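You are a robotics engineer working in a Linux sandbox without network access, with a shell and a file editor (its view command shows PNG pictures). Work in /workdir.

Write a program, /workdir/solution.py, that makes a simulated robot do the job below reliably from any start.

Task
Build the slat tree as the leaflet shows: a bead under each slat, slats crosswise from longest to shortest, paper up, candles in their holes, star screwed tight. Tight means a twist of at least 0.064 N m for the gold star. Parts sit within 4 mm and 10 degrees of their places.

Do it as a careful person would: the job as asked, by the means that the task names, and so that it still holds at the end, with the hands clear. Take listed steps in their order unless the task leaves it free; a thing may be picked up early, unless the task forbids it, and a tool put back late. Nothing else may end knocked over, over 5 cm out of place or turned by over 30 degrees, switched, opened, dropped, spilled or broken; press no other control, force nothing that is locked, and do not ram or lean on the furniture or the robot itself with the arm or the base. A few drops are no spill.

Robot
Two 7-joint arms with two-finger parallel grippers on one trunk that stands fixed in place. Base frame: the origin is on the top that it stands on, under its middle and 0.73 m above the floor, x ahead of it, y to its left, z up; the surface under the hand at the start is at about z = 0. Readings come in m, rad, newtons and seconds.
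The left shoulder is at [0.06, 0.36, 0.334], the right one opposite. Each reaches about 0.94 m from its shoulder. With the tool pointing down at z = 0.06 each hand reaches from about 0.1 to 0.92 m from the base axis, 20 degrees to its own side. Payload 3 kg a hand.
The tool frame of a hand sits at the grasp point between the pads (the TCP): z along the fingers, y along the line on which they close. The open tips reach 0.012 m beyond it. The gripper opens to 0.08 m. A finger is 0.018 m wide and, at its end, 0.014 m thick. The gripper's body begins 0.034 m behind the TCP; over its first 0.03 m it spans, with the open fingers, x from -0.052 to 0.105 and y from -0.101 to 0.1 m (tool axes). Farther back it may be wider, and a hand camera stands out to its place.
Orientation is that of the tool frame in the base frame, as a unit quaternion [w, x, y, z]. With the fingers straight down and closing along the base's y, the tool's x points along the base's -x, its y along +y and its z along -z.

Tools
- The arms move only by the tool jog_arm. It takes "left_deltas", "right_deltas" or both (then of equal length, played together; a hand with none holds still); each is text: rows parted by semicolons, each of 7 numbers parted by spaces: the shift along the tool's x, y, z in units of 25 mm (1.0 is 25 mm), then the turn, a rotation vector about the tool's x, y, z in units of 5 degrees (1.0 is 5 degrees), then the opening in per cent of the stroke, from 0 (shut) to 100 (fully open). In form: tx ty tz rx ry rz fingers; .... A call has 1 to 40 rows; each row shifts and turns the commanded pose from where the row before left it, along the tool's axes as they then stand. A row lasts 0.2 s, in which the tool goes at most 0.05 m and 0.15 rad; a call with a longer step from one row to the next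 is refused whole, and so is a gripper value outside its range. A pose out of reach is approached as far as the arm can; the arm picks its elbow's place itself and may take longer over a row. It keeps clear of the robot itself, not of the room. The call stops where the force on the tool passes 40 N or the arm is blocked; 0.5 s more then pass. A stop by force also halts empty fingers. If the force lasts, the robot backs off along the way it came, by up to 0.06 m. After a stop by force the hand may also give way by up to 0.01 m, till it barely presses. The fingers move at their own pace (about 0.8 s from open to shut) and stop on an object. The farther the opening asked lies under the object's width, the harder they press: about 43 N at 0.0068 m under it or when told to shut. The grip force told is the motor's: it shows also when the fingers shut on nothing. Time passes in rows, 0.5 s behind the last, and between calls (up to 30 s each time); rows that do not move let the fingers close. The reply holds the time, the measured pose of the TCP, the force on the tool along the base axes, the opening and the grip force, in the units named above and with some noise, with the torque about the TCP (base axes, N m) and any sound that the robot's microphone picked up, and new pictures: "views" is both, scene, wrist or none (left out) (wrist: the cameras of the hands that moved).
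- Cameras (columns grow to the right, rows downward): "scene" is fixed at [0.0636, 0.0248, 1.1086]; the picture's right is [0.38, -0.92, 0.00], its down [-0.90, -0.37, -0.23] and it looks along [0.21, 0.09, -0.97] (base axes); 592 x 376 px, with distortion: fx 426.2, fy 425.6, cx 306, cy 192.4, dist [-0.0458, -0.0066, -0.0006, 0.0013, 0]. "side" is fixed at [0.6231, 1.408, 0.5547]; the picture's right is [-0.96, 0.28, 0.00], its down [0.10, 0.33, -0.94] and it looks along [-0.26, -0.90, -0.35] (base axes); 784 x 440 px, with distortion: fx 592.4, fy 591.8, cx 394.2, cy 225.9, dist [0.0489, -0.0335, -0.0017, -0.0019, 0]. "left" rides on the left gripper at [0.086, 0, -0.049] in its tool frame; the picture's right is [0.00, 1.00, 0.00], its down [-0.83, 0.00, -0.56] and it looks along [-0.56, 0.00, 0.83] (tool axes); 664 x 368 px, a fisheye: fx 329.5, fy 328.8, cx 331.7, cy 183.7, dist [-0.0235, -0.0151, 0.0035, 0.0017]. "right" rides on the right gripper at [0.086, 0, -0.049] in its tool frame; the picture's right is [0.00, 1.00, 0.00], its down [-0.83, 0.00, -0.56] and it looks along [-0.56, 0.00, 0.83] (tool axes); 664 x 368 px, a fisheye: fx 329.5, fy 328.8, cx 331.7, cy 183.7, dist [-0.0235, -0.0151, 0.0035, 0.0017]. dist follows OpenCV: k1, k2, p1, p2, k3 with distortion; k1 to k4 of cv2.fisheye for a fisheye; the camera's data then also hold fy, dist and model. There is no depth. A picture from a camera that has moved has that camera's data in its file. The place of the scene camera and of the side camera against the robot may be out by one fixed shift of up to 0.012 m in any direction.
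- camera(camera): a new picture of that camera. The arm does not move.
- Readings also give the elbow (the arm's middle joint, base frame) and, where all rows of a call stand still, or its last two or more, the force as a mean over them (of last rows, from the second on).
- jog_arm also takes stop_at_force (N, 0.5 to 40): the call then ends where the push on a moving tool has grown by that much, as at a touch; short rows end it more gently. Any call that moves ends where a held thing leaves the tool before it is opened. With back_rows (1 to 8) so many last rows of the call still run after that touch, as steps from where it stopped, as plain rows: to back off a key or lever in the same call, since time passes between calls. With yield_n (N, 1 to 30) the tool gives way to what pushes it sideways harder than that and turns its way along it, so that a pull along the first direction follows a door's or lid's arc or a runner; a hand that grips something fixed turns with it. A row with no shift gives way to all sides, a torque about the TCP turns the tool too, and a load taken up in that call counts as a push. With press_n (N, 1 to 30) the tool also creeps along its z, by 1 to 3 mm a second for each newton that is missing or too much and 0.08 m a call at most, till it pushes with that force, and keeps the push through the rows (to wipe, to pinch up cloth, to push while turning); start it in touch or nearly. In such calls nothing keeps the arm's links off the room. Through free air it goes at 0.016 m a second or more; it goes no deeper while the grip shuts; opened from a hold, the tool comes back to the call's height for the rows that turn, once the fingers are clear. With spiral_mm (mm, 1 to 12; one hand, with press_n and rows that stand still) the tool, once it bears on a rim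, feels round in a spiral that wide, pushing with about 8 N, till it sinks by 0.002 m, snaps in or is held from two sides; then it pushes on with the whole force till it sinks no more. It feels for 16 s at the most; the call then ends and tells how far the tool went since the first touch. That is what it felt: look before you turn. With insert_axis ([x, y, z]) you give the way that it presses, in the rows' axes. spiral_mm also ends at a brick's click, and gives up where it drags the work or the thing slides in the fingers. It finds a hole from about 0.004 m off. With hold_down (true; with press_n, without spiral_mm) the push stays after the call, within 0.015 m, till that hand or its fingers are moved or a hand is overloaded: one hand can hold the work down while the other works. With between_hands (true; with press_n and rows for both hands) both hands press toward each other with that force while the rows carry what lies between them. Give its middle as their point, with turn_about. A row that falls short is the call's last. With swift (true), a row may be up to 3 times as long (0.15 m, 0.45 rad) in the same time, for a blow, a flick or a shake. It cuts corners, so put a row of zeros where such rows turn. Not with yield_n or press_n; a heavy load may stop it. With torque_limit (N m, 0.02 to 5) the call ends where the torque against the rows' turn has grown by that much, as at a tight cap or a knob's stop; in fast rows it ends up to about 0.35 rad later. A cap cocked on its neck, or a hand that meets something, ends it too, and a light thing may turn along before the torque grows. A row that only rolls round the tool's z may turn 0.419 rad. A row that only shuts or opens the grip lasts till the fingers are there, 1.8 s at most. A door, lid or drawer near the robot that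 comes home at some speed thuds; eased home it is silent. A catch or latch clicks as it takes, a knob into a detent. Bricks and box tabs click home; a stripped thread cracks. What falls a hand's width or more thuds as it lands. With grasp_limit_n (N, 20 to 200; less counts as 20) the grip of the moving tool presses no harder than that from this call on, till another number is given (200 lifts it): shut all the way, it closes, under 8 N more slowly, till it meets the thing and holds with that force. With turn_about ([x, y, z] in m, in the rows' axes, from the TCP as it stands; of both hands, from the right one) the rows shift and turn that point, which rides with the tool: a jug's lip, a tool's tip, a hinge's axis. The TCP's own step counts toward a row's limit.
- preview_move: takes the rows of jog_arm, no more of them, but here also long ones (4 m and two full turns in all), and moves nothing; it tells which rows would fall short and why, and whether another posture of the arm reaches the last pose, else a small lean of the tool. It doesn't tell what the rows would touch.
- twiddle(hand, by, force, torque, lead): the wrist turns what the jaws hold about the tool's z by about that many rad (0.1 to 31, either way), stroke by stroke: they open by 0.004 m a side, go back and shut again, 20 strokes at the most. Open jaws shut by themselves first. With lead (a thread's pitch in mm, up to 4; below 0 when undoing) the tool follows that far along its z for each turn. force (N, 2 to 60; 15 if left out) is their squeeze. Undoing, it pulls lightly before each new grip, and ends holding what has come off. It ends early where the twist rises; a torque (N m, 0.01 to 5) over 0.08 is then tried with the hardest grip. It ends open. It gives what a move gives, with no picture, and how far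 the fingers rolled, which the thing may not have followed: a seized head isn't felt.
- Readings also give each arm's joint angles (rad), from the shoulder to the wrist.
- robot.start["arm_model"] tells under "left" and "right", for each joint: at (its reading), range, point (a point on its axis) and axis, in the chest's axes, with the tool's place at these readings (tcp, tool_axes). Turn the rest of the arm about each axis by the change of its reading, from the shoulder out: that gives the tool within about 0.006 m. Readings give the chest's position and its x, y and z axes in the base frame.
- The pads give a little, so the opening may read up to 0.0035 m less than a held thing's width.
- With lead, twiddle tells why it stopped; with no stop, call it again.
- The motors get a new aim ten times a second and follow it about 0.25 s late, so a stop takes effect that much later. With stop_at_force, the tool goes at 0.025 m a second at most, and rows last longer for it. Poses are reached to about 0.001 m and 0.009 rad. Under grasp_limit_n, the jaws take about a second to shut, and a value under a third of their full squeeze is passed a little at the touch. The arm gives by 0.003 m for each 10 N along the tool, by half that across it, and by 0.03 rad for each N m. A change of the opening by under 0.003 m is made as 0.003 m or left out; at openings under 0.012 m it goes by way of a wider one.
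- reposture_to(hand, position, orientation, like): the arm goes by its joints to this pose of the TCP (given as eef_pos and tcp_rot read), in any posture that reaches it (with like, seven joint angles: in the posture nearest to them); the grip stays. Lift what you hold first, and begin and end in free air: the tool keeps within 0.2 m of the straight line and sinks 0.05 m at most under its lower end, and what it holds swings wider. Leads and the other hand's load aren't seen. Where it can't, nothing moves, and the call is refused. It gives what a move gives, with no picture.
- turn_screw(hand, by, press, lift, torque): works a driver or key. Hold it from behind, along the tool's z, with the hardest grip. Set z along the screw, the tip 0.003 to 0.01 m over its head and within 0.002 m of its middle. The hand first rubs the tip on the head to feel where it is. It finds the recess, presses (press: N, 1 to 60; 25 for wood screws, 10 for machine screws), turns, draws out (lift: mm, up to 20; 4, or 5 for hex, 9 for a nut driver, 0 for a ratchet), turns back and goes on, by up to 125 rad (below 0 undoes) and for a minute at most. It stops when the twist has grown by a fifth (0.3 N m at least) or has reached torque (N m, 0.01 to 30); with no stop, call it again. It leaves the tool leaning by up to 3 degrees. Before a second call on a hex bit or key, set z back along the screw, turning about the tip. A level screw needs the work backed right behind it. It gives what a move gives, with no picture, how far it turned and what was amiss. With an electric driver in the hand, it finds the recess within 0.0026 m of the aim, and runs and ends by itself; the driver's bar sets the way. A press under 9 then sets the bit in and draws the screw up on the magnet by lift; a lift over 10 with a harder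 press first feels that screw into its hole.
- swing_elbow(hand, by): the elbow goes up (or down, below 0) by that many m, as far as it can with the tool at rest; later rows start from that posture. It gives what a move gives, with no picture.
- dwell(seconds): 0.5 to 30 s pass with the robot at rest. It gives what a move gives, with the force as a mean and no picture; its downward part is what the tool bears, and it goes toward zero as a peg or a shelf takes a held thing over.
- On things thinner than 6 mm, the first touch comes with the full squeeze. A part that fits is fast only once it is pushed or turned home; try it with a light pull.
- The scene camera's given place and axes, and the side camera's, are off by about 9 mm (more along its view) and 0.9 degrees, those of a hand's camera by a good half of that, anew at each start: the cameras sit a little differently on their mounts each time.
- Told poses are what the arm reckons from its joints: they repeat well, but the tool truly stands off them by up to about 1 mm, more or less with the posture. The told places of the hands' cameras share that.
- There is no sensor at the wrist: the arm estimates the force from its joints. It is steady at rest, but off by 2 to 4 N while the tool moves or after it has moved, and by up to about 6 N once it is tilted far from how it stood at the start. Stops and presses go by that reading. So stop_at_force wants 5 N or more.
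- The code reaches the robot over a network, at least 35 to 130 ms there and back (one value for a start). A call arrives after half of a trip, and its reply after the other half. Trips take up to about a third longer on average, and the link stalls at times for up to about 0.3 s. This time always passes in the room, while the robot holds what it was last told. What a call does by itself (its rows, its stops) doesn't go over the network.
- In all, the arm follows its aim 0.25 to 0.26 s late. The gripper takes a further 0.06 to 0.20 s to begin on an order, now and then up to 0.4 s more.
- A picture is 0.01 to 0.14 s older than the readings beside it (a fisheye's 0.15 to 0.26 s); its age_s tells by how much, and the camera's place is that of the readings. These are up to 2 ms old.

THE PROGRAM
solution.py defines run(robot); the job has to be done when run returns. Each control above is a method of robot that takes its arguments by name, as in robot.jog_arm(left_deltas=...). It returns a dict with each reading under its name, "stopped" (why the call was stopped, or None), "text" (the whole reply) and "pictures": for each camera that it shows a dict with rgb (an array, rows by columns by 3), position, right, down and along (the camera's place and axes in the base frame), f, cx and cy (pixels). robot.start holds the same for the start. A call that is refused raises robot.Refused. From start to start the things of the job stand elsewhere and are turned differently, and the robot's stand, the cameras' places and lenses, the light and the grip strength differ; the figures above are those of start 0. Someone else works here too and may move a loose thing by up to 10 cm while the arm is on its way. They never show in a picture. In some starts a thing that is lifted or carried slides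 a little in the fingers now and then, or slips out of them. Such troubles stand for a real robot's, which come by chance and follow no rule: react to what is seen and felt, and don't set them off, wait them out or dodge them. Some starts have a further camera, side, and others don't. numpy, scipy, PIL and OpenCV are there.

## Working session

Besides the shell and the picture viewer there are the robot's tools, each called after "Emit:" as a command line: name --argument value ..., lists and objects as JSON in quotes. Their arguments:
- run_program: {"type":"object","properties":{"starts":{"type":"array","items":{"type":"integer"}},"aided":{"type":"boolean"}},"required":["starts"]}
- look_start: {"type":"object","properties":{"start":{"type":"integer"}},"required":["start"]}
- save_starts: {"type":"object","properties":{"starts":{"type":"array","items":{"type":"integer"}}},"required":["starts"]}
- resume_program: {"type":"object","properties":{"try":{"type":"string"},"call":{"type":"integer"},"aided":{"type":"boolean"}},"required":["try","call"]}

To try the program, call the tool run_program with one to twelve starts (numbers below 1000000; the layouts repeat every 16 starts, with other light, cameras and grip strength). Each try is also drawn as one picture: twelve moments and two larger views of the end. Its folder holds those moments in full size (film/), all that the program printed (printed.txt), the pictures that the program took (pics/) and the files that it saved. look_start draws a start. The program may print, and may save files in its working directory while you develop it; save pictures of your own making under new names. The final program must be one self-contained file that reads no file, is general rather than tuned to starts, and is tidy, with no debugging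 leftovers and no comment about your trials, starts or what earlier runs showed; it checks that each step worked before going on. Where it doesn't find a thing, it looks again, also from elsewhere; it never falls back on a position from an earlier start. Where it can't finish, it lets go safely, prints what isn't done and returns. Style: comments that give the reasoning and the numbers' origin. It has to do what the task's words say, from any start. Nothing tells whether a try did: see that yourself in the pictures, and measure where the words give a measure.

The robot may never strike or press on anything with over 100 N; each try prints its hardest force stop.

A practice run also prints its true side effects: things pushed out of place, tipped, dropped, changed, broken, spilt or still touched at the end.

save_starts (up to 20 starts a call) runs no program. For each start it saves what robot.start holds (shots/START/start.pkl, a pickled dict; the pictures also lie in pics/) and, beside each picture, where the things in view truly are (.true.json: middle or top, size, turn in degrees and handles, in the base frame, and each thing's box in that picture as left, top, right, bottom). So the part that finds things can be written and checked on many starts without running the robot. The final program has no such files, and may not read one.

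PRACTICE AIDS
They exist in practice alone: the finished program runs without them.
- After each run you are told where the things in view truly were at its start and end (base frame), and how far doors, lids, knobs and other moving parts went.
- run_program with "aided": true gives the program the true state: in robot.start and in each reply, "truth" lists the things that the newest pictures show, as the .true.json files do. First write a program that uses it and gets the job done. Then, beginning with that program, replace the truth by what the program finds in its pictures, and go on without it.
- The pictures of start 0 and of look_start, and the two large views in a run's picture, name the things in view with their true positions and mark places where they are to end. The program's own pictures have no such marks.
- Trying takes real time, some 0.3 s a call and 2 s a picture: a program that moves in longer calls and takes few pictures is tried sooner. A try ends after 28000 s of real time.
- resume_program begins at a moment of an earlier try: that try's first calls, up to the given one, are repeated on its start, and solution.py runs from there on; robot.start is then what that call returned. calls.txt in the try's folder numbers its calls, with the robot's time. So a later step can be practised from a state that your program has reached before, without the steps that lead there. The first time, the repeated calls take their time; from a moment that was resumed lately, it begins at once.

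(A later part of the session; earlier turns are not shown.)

```bash
cd /workdir && cat src/50_motion.py
```

```text
# ---------------------------------------------------------------------------------------------
# Moving a hand clear of everything known
# ---------------------------------------------------------------------------------------------

class Trouble(Exception):
    """A step didn't work. The job looks at things anew and tries it again."""


# The scene camera's pole stands between the arms, with a bracket that reaches forward.
POLE = drum(0.05, (0, 0.06)) + block((-0.03, 0.03), (-0.03, 0.03), (0, 1.1)) + block((0, 0.065), (-0.035, 0.035), (0.05, 0.2))
CAMERA = shift(0.086, 0, -0.049) @ turn("y", -34)  # in the tool frame; it looks along its z
SPARE = 0.013  # the fingers open this much wider than what they take or let go
Reach = collections.namedtuple("Reach", "cost index tool high posture")


class Hand:
    def __init__(self, name, scene):
        self.name, self.scene = name, scene
        self.arm = Arm(name, scene.robot.start)
        self.opening = 0.08
        self.load, self.grip, self.width = None, None, 0.0  # the thing held, its pose in the tool frame, its width
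        self.camera = Camera(np.eye(4), np.array([1.08, 1, 0.84]))
        self.side = np.sign(self.arm.shoulder[1])
        self.failures = np.zeros((0, 7))  # postures from which a step went wrong
        self.bumps = np.zeros((0, 3))  # where the TCP was heading when the arm met something unknown
        # Where it waits while the other hand works: high up, and on the open side also swung out.
        rest = shift(-0.24, 0.74, 0.42) @ downward(128) if name == "left" else shift(0.4, -0.33, 0.54) @ downward()
        self.rest = self.arm.postures(rest[None])[0][0, 0]

    @property
    def other(self):
        return next(hand for hand in self.scene.hands if hand is not self)

    @property
    def q(self):
        return np.array(self.scene.readings[f"{self.name}_joint angles"])

    @property
    def gap(self):
        return self.scene.readings[f"{self.name}_finger_gap"]

    @property
    def pose(self):
        rotation = Rotation.from_quat(np.roll(self.scene.readings[f"{self.name}_tcp_rot"], -1))
        return pose(self.scene.readings[f"{self.name}_eef_pos"], rotation.as_matrix())

    @property
    def roll(self):
        """Degrees that the wrist stands from the middle of its range, counted the way that tightens a screw."""
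        sense = np.sign(self.arm.axes[6] @ self.arm.tool[:3, 2])
        return sense * np.degrees(self.q[6] - (self.arm.low[6] + self.arm.high[6]) / 2)

    @property
    def grasp(self):
        return Grasp(0, inv(self.grip), self.width)

    def front(self):
        """The fingers as they stand, with what they hold."""
        return fingers(self.gap) + (moved(self.grip, self.load.solid) if self.load else [])

    def shape(self):
        return moved(self.pose, PALM + self.front())

    def view(self, picture):
        blockers = POLE + moved(self.pose, fingers(self.gap)) + moved(self.other.pose, PALM + fingers(self.other.gap))
        for hand in self.scene.hands:
            links = zip(hand.arm.balls(hand.q[None])[0], hand.arm.radii, hand.arm.link)
            blockers += hand.arm.stand + [(pose(centre), np.full(3, 0.9 * radius)) for centre, radius, link in links
                                          if hand is not self or link < 4]
        return View(picture, self.camera, blockers)

    def look(self):
        """A picture may be 0.26 s old, so the hand rests first."""
        self.scene.call("dwell", seconds=0.5)
        return self.view(self.scene.robot.camera(camera=self.name)["pictures"][self.name])

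    def look_at(self, target, distance, yaw, lean, avoid=()):
        """A picture of the target from about that side, or None if the arm can't get there."""
        changes = list(itertools.product((0, 20, -20, 40, -40), (0, 10, -10)))
        cameras = [downward(yaw + a, lean + b) @ CAMERA for a, b in changes]
        tools = np.array([pose(target - distance * T[:3, 2], T[:3, :3]) @ inv(CAMERA) for T in cameras])
        solid = self.scene.obstacles() + self.other.shape() + list(avoid)
        costs = [abs(a) / 20 + abs(b) / 10 for a, b in changes]
        reach = next(self.reaches(tools, costs, self.front(), np.zeros(3), solid, self.other.q), None)
        if not reach or not self.travel(reach.posture):
            return None
        view = self.look()
        view.blockers += moved(self.pose, self.front())
        return view

    # ----- clearances -----

    def hand_gaps(self, tools, front, solid):
        """The palm keeps 3 mm more than the fingers, as small turns move its ends farther.

        The robot itself stops the hand some 15 mm from a column.
        """
        return np.min([solid_gaps(tools, PALM, solid + self.scene.ground()) - 0.003, solid_gaps(tools, front, solid),
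                       solid_gaps(tools, PALM + front, self.scene.stands(), far=0.055) - 0.013], axis=0)

    def arm_gaps(self, q, front, solid, partner):
        """Room of the links, and of the hand from both arms. Links keep 10 mm more, for the elbow's play.

        The robot itself stops some 25 mm from the other arm's shoulder and upper arm.
        """
        arm, other = self.arm, self.other.arm
        balls, tools, outer = arm.balls(q), arm.tools(q), arm.link >= 4
        solid = solid + self.scene.ground() + other.stand + moved(other.tools(partner[None])[0], PALM)
        gaps = [ball_gaps(balls[:, arm.link > 0], arm.radii[arm.link > 0], solid) - 0.01,
                ball_gaps(balls[:, outer], arm.radii[outer], arm.stand) - 0.01]
        others = np.broadcast_to(other.balls(partner[None]), balls.shape)
        for own, centres, radii in ((outer, balls[:, arm.link < 2], arm.radii[arm.link < 2]),
                                    (arm.link > 0, others, other.radii + 0.03 * (other.link < 2))):
            between = norm(balls[:, own, None] - centres[:, None], axis=-1) - arm.radii[own, None] - radii
            local = np.einsum("nbi,nij->nbj", centres - tools[:, None, :3, 3], tools[:, :3, :3])
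            gaps += [between.min(axis=(1, 2)) - 0.01, ball_gaps(local, radii, PALM + front) - 0.01]
        return np.min(gaps, axis=0)

    def reaches(self, tools, costs, front, rise, solid, partner=None):
        """Ways to stand at one of `tools` and move straight by `rise` from there, roughly best first."""
        partner = self.other.rest if partner is None else partner
        costs, shares, swings = np.array(costs), (0, 0.15, 0.35, 0.65, 1), (0.0, 0.7, -0.7, 1.4, -1.4)
        lines = np.repeat(tools[None], len(shares), axis=0)
        lines[..., :3, 3] += np.reshape(shares, (-1, 1, 1)) * rise
        left = np.nonzero(solid_gaps(tools, front, self.scene.ground(), far=0.002) > 0.0005)[0]
        left, found = left[np.argsort(costs[left], kind="stable")], []
        for first in range(0, len(left), 48):
            batch = left[first:first + 48]
            while found and found[0].cost < costs[batch[0]] + 6:  # an easy way costs about 3 more than its tool pose
                yield found.pop(0)
            room = self.hand_gaps(lines[:, batch].reshape(-1, 4, 4), front, solid).reshape(len(shares), -1).min(0)
            batch, room = batch[room > 0.001], room[room > 0.001]
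            if not len(batch):
                continue
            q, good = self.arm.postures(tools[batch], swings)
            q, index, room = q[good], np.repeat(batch, len(swings))[good.ravel()], np.repeat(room, len(swings))[good.ravel()]
            if not len(q):
                continue
            cost = costs[index] + 0.012 / (room + 0.002) + self.arm.strain(q)[0]
            room = self.arm_gaps(q, front, solid, partner)
            for line in lines[2::2]:
                q, good = self.arm.solve(q, line[index], rounds=8)
                room = np.minimum(room, np.where(good, self.arm_gaps(q, front, solid, partner), -1))
            cost += 0.03 / (np.abs(room) + 0.01) + self.arm.strain(q)[0] + 0.15 * np.abs(q - self.q).max(axis=1)
            failures = (np.abs(q[:, None] - self.failures).max(axis=-1) < 0.3).sum(axis=1)
            found += [Reach(cost[i] + 4 * failures[i], index[i], tools[index[i]], lines[-1, index[i]], q[i])
                      for i in np.nonzero((room > 0) & (failures < 3))[0]]
            found.sort(key=lambda reach: reach.cost)
        yield from found

    def over(self, point, rise=0.0):
        """The best way to stand straight over a point with room for the wrist to roll, or None."""
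        tools = np.array([pose(point) @ downward(yaw) for yaw in range(0, 360, 90)])
        return next(self.reaches(tools, np.zeros(4), SWEEP, rise * UP, self.scene.obstacles(self.scene.tree())), None)

    def roomiest(self, steps):
        """Of some short steps in the tool's axes, the one that leaves the arm the most room."""
        q, good = self.arm.solve(np.array([self.q] * len(steps)), self.pose @ steps)
        return steps[np.argmax(good + self.path_gaps(q) - 0.01 * self.arm.strain(q)[0])]

    def failed(self, posture, text):
        """The trouble to raise. Other postures are then preferred, so that the next try goes differently."""
        self.failures = np.r_[self.failures, [posture]]
        return Trouble(text)

    # ----- long moves, by the joints -----

    def path_gaps(self, q):
        front, solid, tools = self.front(), self.scene.obstacles(), self.arm.tools(q)
        solid = solid + self.other.shape()
        return np.min([self.hand_gaps(tools, front, solid), self.arm_gaps(q, front, solid, self.other.q),
                       solid_gaps(tools, front, self.scene.ground()),
                       norm(tools[:, None, :3, 3] - self.bumps, axis=-1).min(axis=1, initial=1) - 0.08], axis=0)

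    def route(self, goal, margin, detours, banned):
        """The quickest chain of joint-space lines that keeps the margin, by way of raised postures and random detours."""
        ends = np.array([self.q, goal])
        tools = self.arm.tools(ends)
        seeds, vias, random = [], [], np.random.default_rng(detours)
        for q, tool in zip(ends, tools):
            outward = unit((tool[:3, 3] - self.arm.shoulder) * [1, 1, 0])
            for height, out in itertools.product((0.0, 0.2, 0.31, 0.38), (0, 0.1, -0.1)):
                seeds.append(q)
                vias.append(pose(out * outward + UP * max(height - tool[2, 3], 0.02)) @ tool)
        for share in random.uniform(-0.5, 1.5, detours).clip(0, 1):
            seeds.append(ends[0] + share * (ends[1] - ends[0]))
            away = random.normal(size=3) * random.choice((0.03, 0.08, 0.15))
            vias.append(shift(*away[:2], abs(away[2])) @ self.arm.tools(seeds[-1][None])[0])
        eases = 0.15 * (np.arange(len(vias)) % 2)[:, None]
        vias, good = self.arm.solve(np.array(seeds), np.array(vias), rounds=15, ease=eases)
        between = np.linspace(*ends, 7)
        # High up, near and far, on bearings between the ends', with their rolls or one between.
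        middle = np.array([(q[0] + q[2], raised, 0, bent, 0, wrist, roll) for q in between for roll in (q[6], *ends[:, 6])
                           for raised, bent, wrist in ((-0.24, 2.11, 1.27), (-0.69, 2.53, 1.3))])
        nodes = np.concatenate([ends, vias[good], np.clip(middle, self.arm.low + 0.1, self.arm.high - 0.1)])
        room = self.path_gaps(nodes)

        def needed(points):  # less near the two ends, which may well lie close to things
            away = norm(points[:, None] - tools[:, :3, 3], axis=-1)
            return np.minimum(margin, (room[:2] - 0.004 + 3 * margin * away).min(axis=1))

        def free(a, b):
            q = np.linspace(a, b, 4 + int(np.abs(b - a).max() / 0.04))
            points = self.arm.tools(q)[:, :3, 3]
            straight = np.linspace(points[0], points[-1], len(q))
            return (norm(points - straight, axis=1).max() < 0.16 and points[:, 2].min() > straight[:, 2].min() - 0.03
                    and (self.path_gaps(q) >= needed(points)).all())

        nodes = nodes[room >= needed(self.arm.tools(nodes)[:, :3, 3])]
        times = 0.8 + 1.4 * np.abs(nodes[:, None] - nodes).max(axis=-1)  # seconds that reposture_to takes
        for refused in banned:
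            times[0, np.abs(nodes - refused).max(axis=1) < 0.05] = np.inf
        checked = set()
        while True:
            before = csgraph.dijkstra(times, indices=1, return_predecessors=True, directed=False)[1]
            if before[0] < 0:
                return None
            chain = [0]
            while chain[-1] != 1:
                chain.append(before[chain[-1]])
            for a, b in zip(chain, chain[1:]):
                if (a, b) not in checked and not free(nodes[a], nodes[b]):
                    times[a, b] = times[b, a] = np.inf
                    break
                checked.add((a, b))
            else:
                return nodes[chain[1:]]

    def reposture(self, q):
        tool = self.arm.tools(q[None])[0]
        stopped = self.scene.call("reposture_to", hand=self.name, position=tool[:3, 3].tolist(), like=q.tolist(),
                                  orientation=np.roll(Rotation.from_matrix(tool[:3, :3]).as_quat(), 1).tolist())
        self.follow()
        if stopped:
            at = self.pose[:3, 3]
            self.bumps = np.r_[self.bumps, [at + 0.03 * unit(tool[:3, 3] - at)]]
            raise Trouble(f"the {self.name} arm was stopped on its way: {stopped}")

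    def travel(self, goal):
        """Goes to a posture, and tells whether there was a free way."""
        banned = []
        for _ in range(6):
            if np.abs(goal - self.q).max() < 0.003:
                return True
            routes = (self.route(goal, *effort, banned) for effort in ((0.035, 0), (0.02, 0), (0.015, 40), (0.008, 100), (0.006, 400)))
            chain = next((chain for chain in routes if chain is not None), None)
            if chain is None:
                break
            try:
                for q in chain:
                    self.reposture(q)
                return True
            except self.scene.robot.Refused:
                banned.append(q)
        self.failures = np.r_[self.failures, [goal]]
        return False

    def go(self, goal):
        if not self.travel(goal):
            raise Trouble(f"no free way for the {self.name} arm")

    def park(self):
        """If the other hand bars the way, that one goes first."""
        if np.abs(self.q - self.rest).max() > 0.15 and not self.travel(self.rest):
            self.other.go(self.other.rest)
            self.go(self.rest)

    # ----- short moves, in straight lines -----

    def rows(self, goals, step, degrees):
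        rows, at = [], self.pose
        for goal in goals:
            start, count = at, int(max(np.divide(apart(at, goal), (step, degrees)))) + 1
            for share in np.arange(1, count + 1) / count:
                local = inv(at) @ blend(start, goal, share)
                rows.append([*local[:3, 3] / 0.025, *np.degrees(rotvec(local)) / 5])
                at = at @ local
        return "; ".join(" ".join(f"{value:.5f}" for value in [*row, self.opening / 0.0008]) for row in rows or [[0] * 6])

    def move(self, *goals, step=0.015, degrees=8, **options):
        """Straight through the goals, so far in each row. With options that end it at a touch, tells if they did."""
        stopped = self.scene.call("jog_arm", **{f"{self.name}_deltas": self.rows(goals, step, degrees)}, views="none", **options)
        self.follow()
        if goals and not options and (stopped or apart(self.pose, goals[-1])[0] > 0.005):
            raise self.failed(self.q, f"the {self.name} hand fell short: {stopped or 'out of reach'}")
        return stopped

    def spin(self, by, axis, rate=8, **options):
        """Rolls by so many degrees, `rate` in a row, about the upright line through the point `axis`."""
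        pivot, tool = pose(axis), self.pose
        turns = np.linspace(0, by, int(abs(by) / rate) + 2)[1:]
        if "press_n" in options:  # a push takes about a second to build up
            turns = np.r_[np.zeros(4), turns]
        return self.move(*(pivot @ turn("z", -a) @ inv(pivot) @ tool for a in turns), degrees=rate + 0.1, **options)

    def set_fingers(self, opening):
        if opening != self.opening:
            self.opening = opening
            self.move()

    def follow(self):
        """What the hand holds goes with it, unless it has left the fingers."""
        if self.load:
            self.load.pose = self.pose @ self.grip
            if self.gap < 0.004 or "left the tool" in (self.scene.readings["stopped"] or ""):
                lost, self.load.pose, self.load = self.load, None, None
                raise Trouble(f"the {lost.name} slipped out of the fingers")

    def take(self, thing, grasp):
        """Shuts the fingers, and tells by their gap whether they have it; the pads give by up to 3.5 mm."""
        self.set_fingers(0.0)
        if not grasp.width - 0.004 < self.gap < grasp.width + 0.002:
            self.set_fingers(grasp.width + SPARE)
            return False
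        off = inv(self.pose) @ thing.pose @ grasp.tool
        centred = twist(np.r_[off[:3, 3], rotvec(off)] * [1, 0, 1, 0, 1, 0])  # the pads square it between them
        self.load, self.grip, self.width = thing, centred @ inv(grasp.tool), grasp.width
        return True

    def lift(self, high):
        """Toward `high`, as far as what the hand holds stays clear of the arm's column."""
        line = np.array([blend(self.pose, high, share) for share in np.linspace(0.2, 1, 9)])
        clear = np.minimum.accumulate(solid_gaps(line, self.front(), self.arm.stand) > 0.008)
        self.move(line[max(clear.sum() - 1, 0)])

    def release(self, spare=SPARE):
        self.load = None
        self.set_fingers(self.width + spare)

    def let_go(self, rise, spare=SPARE):
        if self.load:
            self.release(spare)
        self.move(shift(z=rise) @ self.pose, stop_at_force=20)  # if it falls short, the next long move finds a way out
```

```bash
cd /workdir && cat src/60_scene.py
```

```text
# ---------------------------------------------------------------------------------------------
# Where things are
# ---------------------------------------------------------------------------------------------

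MOUNTS = leeway(6, 6, 0.5, 0.5)  # the data sheet's play of a hand camera on its mount
SEATED = leeway(1, 0.7, 1, 3)  # a part's play on the rod


def pinched(hand):
    """The play of a thing between the pads."""
    return leeway((4, 1.2), 3, (hand.load.cant, 10), hand.load.cant, hand.pose)


class Scene:
    """The robot's latest readings and what is known of the things. A thing without a pose is missing."""

    def __init__(self, robot):
        self.robot, self.readings = robot, robot.start
        self.hands = [Hand(name, self) for name in ("left", "right")]
        self.leaflet, self.foot, self.rack, self.star = Leaflet(), Foot(), Rack(), Star()
        self.beads, self.candles = [Bead() for _ in range(6)], [Candle() for _ in range(6)]
        self.slats = [Slat(length) for length in SLAT_LENGTHS]
        self.everything = [self.foot, self.rack, *self.slats, *self.beads, self.star, *self.candles]
        self.stack = []  # the beads and slats on the rod, from the bottom up
        self.lit = {}  # the candle in each hole, by (slat, socket)
        self.calibrated = False

    def call(self, method, **arguments):
        self.readings = getattr(self.robot, method)(**arguments)
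        return self.readings["stopped"]

    def holder(self, thing):
        return next((hand for hand in self.hands if hand.load is thing), None)

    def known(self):
        return [thing for thing in (self.leaflet, *self.everything) if thing.pose is not None]

    def missing(self):
        return [thing for thing in self.everything if thing.pose is None]

    def star_is_on(self):
        return self.star.pose is not None and self.on_rod(self.star, Foot.stud - 0.001)

    def on_rod(self, thing, below):
        local = inv(self.foot.pose) @ thing.pose
        return bool(norm(local[:2, 3]) < 0.004 and local[2, 3] < below)

    def tree(self):
        parts = [self.foot, *self.stack, *self.lit.values(), *[self.star] * self.star_is_on()]
        return [part for part in parts if not self.holder(part)]

    def spare(self, things):
        """Those that are found and not yet on the tree; first what a hand holds, then the nearest to the tree."""
        things = [thing for thing in things if thing.pose is not None and thing not in self.tree()]
        return sorted(things, key=lambda thing: (not self.holder(thing), norm(thing.place - self.foot.place)))

    def seat(self, level):
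        """The place of the stack's part number `level`. The longest slat lies left to right, as the leaflet shows."""
        height = Foot.top + 0.0268 * (level // 2) + (0.0209 if level % 2 else 0.0074)
        return self.foot.pose @ shift(z=height) @ turn("z", 90 + 90 * (level // 2))

    def holes(self):
        return [(slat, socket) for slat in self.slats for socket in slat.sockets]

    def turn_tree(self, by):
        """Notes a turn of so many degrees, clockwise."""
        pivot = pose(self.foot.place)
        for part in self.tree():
            part.pose = pivot @ turn("z", -by) @ inv(pivot) @ part.pose

    def tree_heading(self):
        """Once all slats are on, they show it better than the rod, which they hide."""
        yaw = heading(self.foot.pose)
        return yaw + np.mean([wrap(heading(slat.pose) - yaw, 90) for slat in self.slats]) if len(self.stack) == 12 else yaw

    def ground(self):
        return moved(self.leaflet.pose, Leaflet.ground)

    def stands(self):
        return [box for hand in self.hands for box in hand.arm.stand]

    def built(self, count=6, candles=False):
        """The solid that so many slats will make on the rod."""
        seats = [(slat, self.seat(2 * i + 1)) for i, slat in enumerate(self.slats[:count])]
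        return sum([moved(seat, slat.solid) for slat, seat in seats]
                   + [moved(seat @ pose(socket), Candle.solid) for slat, seat in seats for socket in slat.sockets if candles], [])

    def coming(self, thing):
        """What will be on the tree by the time a loose thing's turn comes, with 6 mm to spare."""
        count = 6
        if thing in self.slats:
            count = self.slats.index(thing)
        elif thing in self.beads:
            count = (len(self.stack) + 1) // 2 + self.spare(self.beads).index(thing)
        return grown(self.built(count, candles=thing is self.star), 0.006)

    def obstacles(self, skip=()):
        things = [thing for thing in self.known() if thing not in skip and not self.holder(thing)]
        return POLE + moved(self.leaflet.pose, Leaflet.room) + [box for thing in things for box in thing.body()]

    # ----- things in pictures -----

    def confirm(self, thing, views, spread, reach=10):
        """Fits a thing near where it should be. If it doesn't show there, its pose stays as it was."""
        before = thing.pose
        fit([([thing], spread)], views, self.known(), reach)
        found = match([thing], views, self.known())
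        if found.share < thing.sure - 0.1 or found.seen < 0.1:
            thing.pose = before
        return thing.pose is not before

    def arrange(self):
        """Sets the tree's parts where its build puts them. Only a slat's turn within its play, and the star, are free."""
        before = self.foot.pose
        self.foot.pose = shift(*before[:2, 3], BOARD) @ turn("z", self.tree_heading())
        if self.star in self.tree():
            self.star.pose = self.foot.pose @ pose((inv(before) @ self.star.pose)[:3, 3]) @ turn("z", heading(self.star.pose) - heading(self.foot.pose))
        for level, part in enumerate(self.stack):
            part.pose = pose(self.seat(level)[:3, 3]) @ turn("z", heading(part.pose))
        for (slat, socket), candle in self.lit.items():
            candle.pose = slat.pose @ pose(socket)

    def fit_tree(self, views, groups=(), mounts=(), tilt=0.3):
        """Fits the tree as these pictures show it, arm errors and all; each slat with its candles has a little play."""
        self.arrange()
        parts = self.tree()
        before = [part.pose for part in parts]
        slats = [([slat, *(candle for hole, candle in self.lit.items() if hole[0] is slat)], leeway(0.25, 0.2, tilt, 2))
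                 for slat in self.stack[1::2]]
        fit([(parts, leeway(4, 0.7, 0.1, 1)), *slats, *groups], views, self.known(), reach=10, mounts=mounts)
        if match([self.foot, *self.stack], views, self.known()).share < 0.6:
            for part, T in zip(parts, before):
                part.pose = T
            raise Trouble("the tree isn't where it was")

    def choose(self, thing, seeds, views, spread, bar=0.0):
        """Takes the seed from which the thing fits best without lying in something else, if it fits well.

        The bar is below 0 where the thing is expected anyway.
        """
        best, winner = thing.sure + bar, None
        for thing.pose in seeds:
            fit([([thing], spread)], views, self.known())
            found = match([thing], views, self.known())
            shows = found.seen > min(0.5, thing.glimpse * len(views)) and (found.whole or bar < 0)
            if found.share > best and shows and not self.overlaps(thing):
                best, winner = found.share, thing.pose
                if best > thing.sure + 0.1:
                    break
        thing.pose = winner
        return winner is not None

    def overlaps(self, thing):
        """By more than the solids' coarseness. The rod goes through things, and candles stand in their holes."""
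        skip = [thing, self.foot, self.rack, *(self.slats if thing in self.candles else self.candles)]
        if thing in (self.leaflet, self.foot):
            return False
        return solid_gaps(thing.pose[None], thing.solid, self.obstacles(skip) + self.ground())[0] < -0.006

    def settle(self, thing, views):
        """What lies nearly flat on board or table is taken to lie flat, which makes its place surer."""
        for ground, rest in itertools.product((BOARD, 0), thing.rests):
            normals = (thing.pose @ thing.twins)[:, :3, :3] @ rest[2, :3]
            normal = normals[normals[:, 2].argmax()]
            if angle(normal, UP) < thing.flat and abs(thing.place[2] - ground - rest[2, 3]) < 0.002:
                thing.pose = pose((*thing.place[:2], ground + rest[2, 3]), pointing(UP, normal)[:3, :3].T @ thing.pose[:3, :3])
                fit([([thing], STANDING)], views, self.known(), reach=3)
                return STANDING
        return LEANING

    def search(self, thing, views):
        """Poses on board and table where something of the thing's colour and footprint shows."""
        solid = self.obstacles(self.tree() if thing is self.foot and thing.pose is not None else [thing])
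        for rest in thing.rests:
            height = BOARD + carry(rest, thing.outlines[0].points)[:, 2].mean()
            for T in Plan(views, self.leaflet, thing.colour, height, solid).search(thing, rest, 6):
                yield shift(z=BOARD) @ T

    def find_again(self, thing, views):
        """A loose thing, near where it lay or else anywhere in these pictures."""
        spread = leeway(20, 2, 6, 30)
        if not (self.choose(thing, [thing.pose], views, spread, -0.1) or self.choose(thing, self.search(thing, views), views, spread)):
            raise Trouble(f"the {thing.name} isn't where it was")
        self.settle(thing, views)

    def find_held(self, hand, views):
        """How a thing sits in the fingers now: it may have slid along the pads, or swung between them."""
        thing, tool = hand.load, hand.pose
        slips = [np.eye(4), *(turn("y", swing) for swing in (12, -12, 25, -25)),
                 *(shift(x / 1000, 0, z / 1000) for x in (0, 8, -8, 16, -16) for z in (0, 6))]
        if not self.choose(thing, (tool @ slip @ hand.grip for slip in slips), views, pinched(hand), -0.1):
            thing.pose = tool @ hand.grip
            return False
        hand.grip = inv(tool) @ thing.pose
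        return True

    def place_tree(self, seeds, views):
        """Moves the foot, with all that is on it, to whichever of the seeds fits best."""
        before, parts = self.foot.pose, self.tree()[1:] if self.foot.pose is not None else []
        local = [inv(before) @ part.pose for part in parts]

        def stand(place):
            self.foot.pose = place
            for part, T in zip(parts, local):
                part.pose = place @ T

        best, winner = 0.5, before
        for seed in seeds:
            stand(seed)
            fit([([self.foot, *parts], STANDING)], views, self.known())
            share = match([self.foot, *parts], views, self.known()).share
            if share > best + 0.01:
                best, winner = share, self.foot.pose
        stand(winner)
        if winner is before:
            raise Trouble("the tree's foot isn't to be seen")

    def find_foot(self, views):
        """If someone has moved the tree, its parts have gone along. The rod's square repeats every 90 degrees."""
        yaws = (0, 30, -30)
        if self.foot.pose is not None:
            with contextlib.suppress(Trouble):
                return self.fit_tree(views)
            yaws = heading(self.foot.pose) + np.array(sorted(range(-80, 100, 20), key=abs) if self.stack[1:] else yaws)
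        places = list(self.search(self.foot, views))[:3]
        self.place_tree([place @ turn("z", yaw) for place in places for yaw in yaws], views)

    def other_places(self, thing):
        """Where a missing thing may be apart from the ground: on the rod, or in a hole."""
        if isinstance(thing, Candle):
            racked = [] if self.rack.pose is None else [self.rack.pose @ shift(x, 0, 0.0005) for x in Rack.sockets]
            return racked + [shift(z=z) @ slat.pose @ pose(socket) for slat, socket in self.holes() for z in (0, 0.005)
                             if slat in self.stack]
        if thing is self.star and len(self.stack) == 12:
            return [self.foot.pose @ shift(z=z) @ turn("z", yaw) for z in (0.2, 0.205) for yaw in range(0, 180, 20)]
        if thing in self.next_parts():
            seat = self.seat(len(self.stack))
            return [shift(z=z) @ seat for z in np.arange(0, BOARD + Foot.stud + 0.01 - seat[2, 3], 0.012)]
        return []

    def next_parts(self):
        level = len(self.stack)
        return [] if level == 12 else [self.slats[level // 2]] if level % 2 else self.beads

    def review(self, views):
        """Checks each loose thing, and searches for those that are missing. A candle stays in its hole unless plainly gone."""
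        self.find_foot(views)
        shown = {hole: match([candle], views, self.known()) for hole, candle in self.lit.items()}
        self.lit = {hole: self.lit[hole] for hole, found in shown.items() if found.share > 0.3 or found.seen < 1}
        fixed = [self.foot, *self.stack, *self.lit.values()]
        free = [thing for thing in self.everything if thing not in fixed and not self.holder(thing)]
        spreads = {thing: STANDING if thing is self.rack else UPRIGHT if thing in self.candles else LEANING for thing in free}
        doubts = {}
        for thing in free:
            doubts[thing] = [] if thing.pose is None else [thing.pose]
            self.choose(thing, doubts[thing], views, spreads[thing], bar=0.1)
        for thing in free:
            if thing.pose is None and not self.choose(thing, self.other_places(thing), views, UPRIGHT):
                seeds = itertools.chain(doubts[thing], self.search(thing, views))
                self.choose(thing, seeds, views, STANDING if thing is self.rack else LEANING)
        groups = [([thing], self.settle(thing, views)) for thing in self.spare(free) if thing not in (self.rack, *self.candles)]
        if not self.calibrated:
            self.calibrated = True
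            groups.append(([self.foot], STANDING))
            fit(groups, views, self.known(), reach=4, mounts=[(hand.camera, MOUNTS) for hand in self.hands])
            self.review(views + [view for hand in self.hands for view in self.calibrate_closely(hand, groups)])
        self.take_stock()

    def take_stock(self):
        """Counts as placed what is within the task's 4 mm and 10 degrees of its place."""
        seat = self.seat(len(self.stack))
        for part in self.spare(self.next_parts()):
            turned = 0 if isinstance(part, Bead) else abs(wrap(heading(part.pose) - heading(seat), 180))
            if norm(part.place - seat[:3, 3]) < 0.004 and max(angle(part.pose[:3, 2], UP), turned) < 10 and not self.holder(part):
                self.stack.append(part)
                break
        for (slat, socket), candle in itertools.product(self.holes(), self.spare(self.candles)):
            if slat in self.stack and not self.holder(candle) and angle(candle.pose[:3, 2], UP) < 10:
                off = candle.place - carry(slat.pose, socket)
                if norm(off[:2]) < 0.004 and abs(off[2]) < 0.008:  # the job presses home what stands high
                    self.lit[slat, socket] = candle

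    # ----- looking around -----

    def fit_leaflet(self, seed, views):
        """Along with the cameras' mounts, from their told places."""
        for hand in self.hands:
            hand.camera.correction[:] = np.eye(4)
        self.leaflet.pose = seed
        for reach in (24, 10):
            fit([([self.leaflet], STANDING)], views, reach=reach, mounts=[(hand.camera, MOUNTS) for hand in self.hands])
        return match([self.leaflet], views)

    def leaflet_seeds(self, view):
        shifts = np.array(list(itertools.product(np.arange(-0.12, 0.14, 0.008), np.arange(-0.16, 0.16, 0.008), [0])))
        for y in (-0.3, 0, 0.3):
            self.leaflet.pose = shift(0.5, view.pose[1, 3] + y, BOARD)
            yield sweep(self.leaflet, view, shifts)

    def find_leaflet(self):
        """The leaflet tells where board and walls are. Till then the hands stay high, and the elbows over the shoulders."""
        for hand in self.hands:
            hand.move(shift(z=0.42 - hand.pose[2, 3]) @ hand.pose, step=0.04)
        views = []
        for x, y in ((0.34, 0.35), (0.42, 0.18), (0.46, 0.34)):
            for hand in self.hands:
                hand.reposture(hand.arm.postures((shift(x, hand.side * y, 0.42) @ downward())[None])[0][0, 0])
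                views.append(hand.look())
            seeds = [seed for view in views for seed in self.leaflet_seeds(view)]
            found = self.fit_leaflet(max(seeds, key=lambda seed: np.prod(self.fit_leaflet(seed, views)[:2])), views)
            if found.share > Leaflet.sure and found.seen > 0.5:
                return views
        self.leaflet.pose = None
        raise Trouble("the leaflet isn't to be seen")

    def calibrate(self, views):
        """A first fit of the cameras' mounts, on the leaflet; and their colour casts, by the board's middle colour."""
        self.fit_leaflet(self.leaflet.pose, views)
        board = carry(self.leaflet.pose, list(itertools.product(np.arange(-0.33, 0, 0.02), np.arange(-0.42, 0.42, 0.02), [0])))
        for hand in self.hands:
            seen = [(view, view.project(board)) for view in views if view.camera is hand.camera]
            colours = np.concatenate([view.read(pixels)[view.shows(pixels)] for view, pixels in seen])
            hand.camera.tint[:] *= np.median(colours / colours[:, 1:2], axis=0)

    def calibrate_closely(self, hand, groups):
        """Over the rod only the wrist rolls: the arm's own errors stay the same, and near and far things both show."""
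        over = hand.over(self.foot.place + 0.245 * UP)
        middle, views = (hand.arm.low[6] + hand.arm.high[6]) / 2, []
        hand.other.park()
        for roll in (-2.1, 0, 2.1) if over else ():
            if hand.travel(np.r_[over.posture[:6], middle + roll]):
                views.append(hand.look())
        if len(views) == 3:
            fit(groups, views, self.known(), reach=5, mounts=[(hand.camera, leeway(1.5, 1.5, 0.3, 0.3))])
        return views

    def survey(self):
        """Each hand looks at its half of the board from four sides; then, for what is missing, from elsewhere."""
        views = self.find_leaflet() if self.leaflet.pose is None else []
        rounds = ([(-0.2, 0.2, 0.42, *side) for side in ((0, 30), (80, 10), (160, 20), (-80, 25))],
                  [(-0.4, 0.1, 0.4, 0, 40), (-0.4, 0.45, 0.4, 0, 30), (0, 0.42, 0.38, 40, 20), (-0.17, 0.08, 0.36, 90, -10)])
        for looks in rounds:
            for hand in self.hands:
                hand.other.park()
                for x, y, distance, yaw, lean in looks:
                    views.append(hand.look_at(carry(self.leaflet.pose, (x, hand.side * y, 0)), distance, hand.side * yaw, lean))
            views = [view for view in views if view]
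            if not self.calibrated:
                self.calibrate(views)
            self.review(views)
            if not self.missing():
                return
```

```bash
cd /workdir && cat src/70_fetch.py
```

```text
# ---------------------------------------------------------------------------------------------
# Getting a thing into the hand that can put it in its place
# ---------------------------------------------------------------------------------------------

# Where a thing is to go, from how far above it comes, and what gives way to it there.
Errand = collections.namedtuple("Errand", "seat rise yielding", defaults=[()])
Way = collections.namedtuple("Way", "cost hand grasp pick")
Spot = collections.namedtuple("Spot", "reach lying")


class Fetcher:
    def __init__(self, scene):
        self.scene = scene

    def picks(self, hand, thing, grasps, solid):
        """Ways to take a thing where it lies: from above, or else along the fingers or from only just above.

        If it leans, the hand may stay up to 16 degrees nearer to level than it does; the pads then square it.
        """
        for width, group in itertools.groupby(grasps, key=lambda grasp: grasp.width):
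            options, tried = [], set()
            for grasp in group:
                tool = thing.pose @ grasp.tool
                slope = np.degrees(np.arcsin(np.clip(tool[2, 1], -1, 1)))
                options.append((grasp, tool, grasp.cost))
                for cant in np.clip(slope, -16, 16) * np.array([0.5, 1]) if 6 < abs(slope) < 25 else ():
                    options.append((grasp, tool @ shift(z=0.007) @ turn("x", cant) @ shift(z=-0.007), grasp.cost + abs(cant) / 4))
            group, tools, costs = (list(column) for column in zip(*options))
            tools, costs = np.array(tools), np.array(costs)
            closing = tools[:, :3, 1]
            upward = unit(UP - closing * closing[:, 2:])
            rises = np.r_[0.06 * upward, -0.06 * tools[:, :3, 2], 0.025 * upward]
            for pick in hand.reaches(np.r_[tools, tools, tools], np.r_[costs, costs + 4, costs + 8], fingers(width + SPARE), rises, solid):
                if pick.index not in tried:
                    tried.add(pick.index)
                    yield Way(pick.cost, hand, group[pick.index % len(group)], pick)

    def put(self, hand, thing, grasp, errand):
        tools = errand.seat @ thing.twins @ grasp.tool
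        return next(hand.reaches(tools, np.zeros(len(tools)), fingers(grasp.width + SPARE), errand.rise * UP,
                                 self.scene.obstacles([thing, *errand.yielding])), None)

    def best_way(self, thing, errand=None, solid=None):
        """The best way to take the thing. One that doesn't serve for the errand means a second grip, and costs more."""
        solid = self.scene.obstacles([thing]) if solid is None else solid
        grasps, ways = list(thing.grasps()), []
        for hand in self.scene.hands if errand else ():
            tried = []
            for way in self.picks(hand, thing, [grasp for grasp in grasps if thing.serves(grasp.tool)], solid):
                if not any(np.allclose(twin, way.grasp.tool) for twin in tried):
                    tried += list(thing.twins @ way.grasp.tool)
                    put = self.put(hand, thing, way.grasp, errand)
                    if put:
                        ways.append(way._replace(cost=way.cost + put.cost))
                    if put or len(tried) > 20 * len(thing.twins):
                        break
        for hand in self.scene.hands if all(way.cost > 12 for way in ways) else ():
            usual = min((grasp for grasp in grasps if thing.serves(grasp.tool)), key=lambda grasp: grasp.cost)
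            for way in itertools.islice(self.picks(hand, thing, grasps, solid), 1):
                ways.append(way._replace(cost=way.cost + (18 if errand and not self.put(hand.other, thing, usual, errand) else 10)))
        return min(ways, key=lambda way: way.cost, default=None)

    def close_in(self, hand, thing, grasp, pick, tool):
        """Down to `tool` the way the pick was planned, and shut. A stop within 3 mm of it is the board under the tips."""
        high = pose(pick.high[:3, 3] - pick.tool[:3, 3]) @ tool
        hand.move(high)
        hand.move(tool, stop_at_force=10)
        if apart(hand.pose, tool)[0] > 0.003 or not hand.take(thing, grasp):
            hand.move(high)
            raise hand.failed(pick.posture, f"the fingers missed the {thing.name}")
        return high

    def seize(self, thing, errand=None):
        """Grips a thing; tells the hand, and the pose it came from. Plans anew if the close look shows the thing elsewhere."""
        for _ in range(6):
            way = self.best_way(thing, errand)
            if way is None:
                self.unblock(thing)
                continue
            hand, planned = way.hand, thing.pose
            hand.other.park()
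            hand.set_fingers(way.grasp.width + SPARE)
            if not hand.travel(way.pick.posture):
                continue
            self.scene.find_again(thing, [hand.look()])
            thing.pose = min(thing.pose @ thing.twins, key=lambda twin: apart(twin, planned)[1])
            distance, degrees = apart(planned, thing.pose)
            if distance < 0.004 and degrees < 8:
                return hand, self.close_in(hand, thing, way.grasp, way.pick, thing.pose @ inv(planned) @ way.pick.tool)
        raise Trouble(f"the {thing.name} can't be taken")

    def pick_up(self, thing, errand=None):
        hand, high = self.seize(thing, errand)
        hand.lift(high)
        return hand

    def unblock(self, thing):
        """Lays aside a neighbour that keeps the fingers from the thing; failing that, slides the thing out."""
        scene = self.scene
        neighbours = scene.spare([*scene.beads, *scene.slats, scene.star])
        for other in sorted(neighbours, key=lambda other: solid_gaps(thing.pose[None], thing.solid, other.body(), far=0.1)[0])[:4]:
            if other is not thing and self.best_way(thing, solid=scene.obstacles([thing, other])) and self.best_way(other):
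                return self.lay_aside(self.pick_up(other))
        self.drag(thing)

    def slides(self, thing):
        """Level shifts, the shortest first, that bring the thing clear of its neighbours to where it can be taken."""
        scene, start = self.scene, thing.pose
        solid = scene.obstacles([thing])
        for length, yaw in itertools.product((0.04, 0.07, 0.1, 0.14, 0.19), range(0, 360, 20)):
            slide = carry(turn("z", yaw), (length, 0, 0))
            line = np.array([pose(share * slide) @ start for share in np.linspace(0, 1, 9)])
            gaps = [solid_gaps(line, thing.solid, others, far=0.004) for others in (solid + scene.stands(), scene.ground())]
            if all(gap.min() > gap[0] - 0.001 for gap in gaps):
                thing.pose = line[-1]
                way = self.best_way(thing, solid=grown(solid, 0.005))
                thing.pose = start
                if way:
                    yield slide

    def drag(self, thing):
        """Shut fingers need less room than open ones, and the pads hold better on the thing than it does on the board."""
        scene, solid = self.scene, self.scene.obstacles([thing])
        touches = list(itertools.product(thing.backs, range(0, 360, 15), (0, 15, -15, -25, 30, 45)))
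        tools = np.array([pinch(carry(thing.pose, point) + depth * UP, yaw, lean, 0, -0.009 * np.sign(lean))
                          for (point, depth), yaw, lean in touches]).reshape(-1, 4, 4)
        costs = np.array([abs(lean) / 15 + 40 * norm(point[:2]) for (point, _), _, lean in touches])
        presses = [(hand, press) for hand in scene.hands
                   for press in itertools.islice(hand.reaches(tools, costs, fingers(0), 0.05 * UP, solid), 120)]
        presses = {(hand, press.index): press for hand, press in sorted(presses, key=lambda way: -way[1].cost)}  # the best of each
        for slide in self.slides(thing) if presses else ():
            for (hand, _), press in sorted(presses.items(), key=lambda item: item[1].cost):
                if all(next(hand.reaches(tool[None], [0], fingers(0), slide, solid), None) for tool in (press.tool, press.high)):
                    return self.slide(hand, thing, press, slide)
        raise Trouble(f"the {thing.name} is out of both hands' reach")

    def slide(self, hand, thing, press, slide):
        planned = thing.place
        hand.other.park()
        hand.set_fingers(0.0)
        hand.go(press.posture)
        self.scene.find_again(thing, [hand.look()])
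        if norm(thing.place - planned) < 0.005:
            hand.move(shift(z=-0.004) @ press.tool, stop_at_force=6)
            pressed = shift(z=-0.002) @ hand.pose  # about 7 N, by the arm's give
            hand.move(pressed, pose(slide) @ pressed, step=0.008)
            thing.pose = pose(slide) @ thing.pose
            hand.move(shift(z=0.052) @ hand.pose)
            self.scene.find_again(thing, [hand.look()])

    def spot(self, hand, rests):
        """A way to lay what the hand holds on a free patch of the board, where the tree will leave room for a hand.

        If the hand can't lean enough to lay it flat, it is set on an edge, from which it tips flat.
        """
        scene, thing, grasp = self.scene, hand.load, inv(hand.grip)
        points = np.concatenate([outline.points for outline in thing.outlines])
        solid, tools, costs, poses = scene.obstacles() + scene.coming(thing), [], [], []
        places = np.array(list(itertools.product(np.arange(-0.31, 0.1, 0.03), np.arange(-0.39, 0.4, 0.03), [0])))
        for rest, yaw in itertools.product(rests, range(0, 360, 45)):
            lying = turn("z", yaw) @ min(rest @ thing.twins, key=lambda T: (T @ grasp)[2, 2])
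            ends = places[:, None] + carry(lying, points)
            inside = (ends[..., 0].min(axis=1) > -0.335) & (np.abs(ends[..., 1]).max(axis=1) < 0.43)
            spots = np.array([scene.leaflet.pose @ pose(place) for place in places[inside]])
            room = solid_gaps(spots @ lying, thing.solid, solid + scene.stands(), far=0.06)
            for tip in (0, 15, -15, 30, -30):
                tool = lying @ grasp @ turn("y", tip)
                rise = 0.001 - carry(tool @ hand.grip, points)[:, 2].min()
                drop = rise + (tool @ hand.grip - lying)[2, 3]
                if drop < 0.012 and (tip == 0 or tool[2, 2] < (lying @ grasp)[2, 2]):
                    tools.append(spots[room > 0.015] @ shift(z=rise) @ tool)
                    costs.append(0.25 / room[room > 0.015] + 3 * np.abs(tools[-1][:, 1, 3]) + 600 * drop)
                    poses += list(spots[room > 0.015] @ lying)
        reaches = hand.reaches(np.concatenate(tools), np.concatenate(costs), fingers(hand.width + SPARE), 0.05 * UP, solid)
        return next((Spot(reach, poses[reach.index]) for reach in reaches), None)

    def lay_aside(self, hand, spot=None):
        thing = hand.load
        spot = spot or self.spot(hand, thing.rests[:thing.steady])
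        if spot is None:
            raise Trouble(f"there is no room to lay the {thing.name} down")
        hand.other.park()
        hand.go(spot.reach.posture)
        hand.move(spot.reach.tool, stop_at_force=6)
        hand.release()
        thing.pose = spot.lying
        hand.move(spot.reach.high)

    def meeting(self, giver):
        """Postures in which the giver offers the thing, high over the board, and the other hand can take it."""
        scene, thing, taker = self.scene, giver.load, giver.other
        offers = list(itertools.product((0.36, 0.43, 0.3), (0, 0.1, -0.1), (0, 25, -25), (45, 30, 60, 90)))
        tools = np.array([shift(x, y, 0.38) @ downward(90 * taker.side + yaw, -lean) for x, y, yaw, lean in offers])
        costs = [abs(lean - 45) / 30 + 3 * abs(y) for _, y, _, lean in offers]
        grasps = [grasp for grasp in thing.grasps() if thing.serves(grasp.tool)]
        best, tried = None, set()
        for offer in giver.reaches(tools, costs, giver.front(), np.zeros(3), scene.obstacles()):
            if offer.index in tried or best and offer.cost > best[0] - 2:
                continue
            tried.add(offer.index)
            takes = offer.tool @ giver.grip @ np.array([grasp.tool for grasp in grasps])
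            solid = scene.obstacles() + moved(offer.tool, PALM + fingers(giver.width + SPARE))
            take = next(taker.reaches(takes, [grasp.cost for grasp in grasps], fingers(grasps[0].width + SPARE),
                                      -0.07 * takes[:, :3, 2], solid, offer.posture), None)
            if take and (best is None or offer.cost + take.cost < best[0]):
                best = (offer.cost + take.cost, offer, take, grasps[take.index])
        return best

    def hand_over(self, giver, offer, take, grasp):
        scene, thing, taker = self.scene, giver.load, giver.other
        taker.park()
        giver.go(offer.posture)
        taker.set_fingers(grasp.width + SPARE)
        taker.go(take.posture)
        if not scene.find_held(giver, [giver.look(), taker.look()]):
            self.lay_aside(giver)
            raise Trouble(f"the {thing.name} has shifted in the fingers")
        scene.confirm(thing, [taker.look()], leeway(1.5, 1.5, 0.5, 0.5), reach=5)  # the two arms differ by 1 to 2 mm
        self.close_in(taker, thing, grasp, take, thing.pose @ grasp.tool)
        giver.release()
        giver.move(giver.pose @ shift(z=-0.08))
        giver.park()
        return taker

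    def fetch(self, things, errand):
        """Brings one of the things over the errand's seat; returns the hand that holds it."""
        scene = self.scene
        spare = scene.spare(things)
        if not spare:
            raise Trouble(f"no {things[0].name} is to be seen")
        thing = spare[0]
        for hand in scene.hands:
            if hand.load and hand.load is not thing:
                self.lay_aside(hand)
        for _ in range(3):
            hand = scene.holder(thing) or self.pick_up(thing, errand)
            put = thing.serves(hand.grasp.tool) and self.put(hand, thing, hand.grasp, errand)
            if put:
                hand.other.park()
                hand.go(put.posture)
                return hand
            if thing in scene.candles and thing.serves(hand.grasp.tool):  # laid down it would roll; the tree can be turned
                raise Trouble(f"the candle's hole is out of the {hand.name} hand's reach")
            upright = [rest for rest in thing.rests[:thing.steady] if rest[2, 2] > 0.9]
            spot = upright and self.spot(hand, upright)
            meeting = not spot and self.meeting(hand)
            if meeting:
                self.hand_over(hand, *meeting[1:])
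            else:
                self.lay_aside(hand, spot)
        raise Trouble(f"the {thing.name} can't be brought to its place")
```

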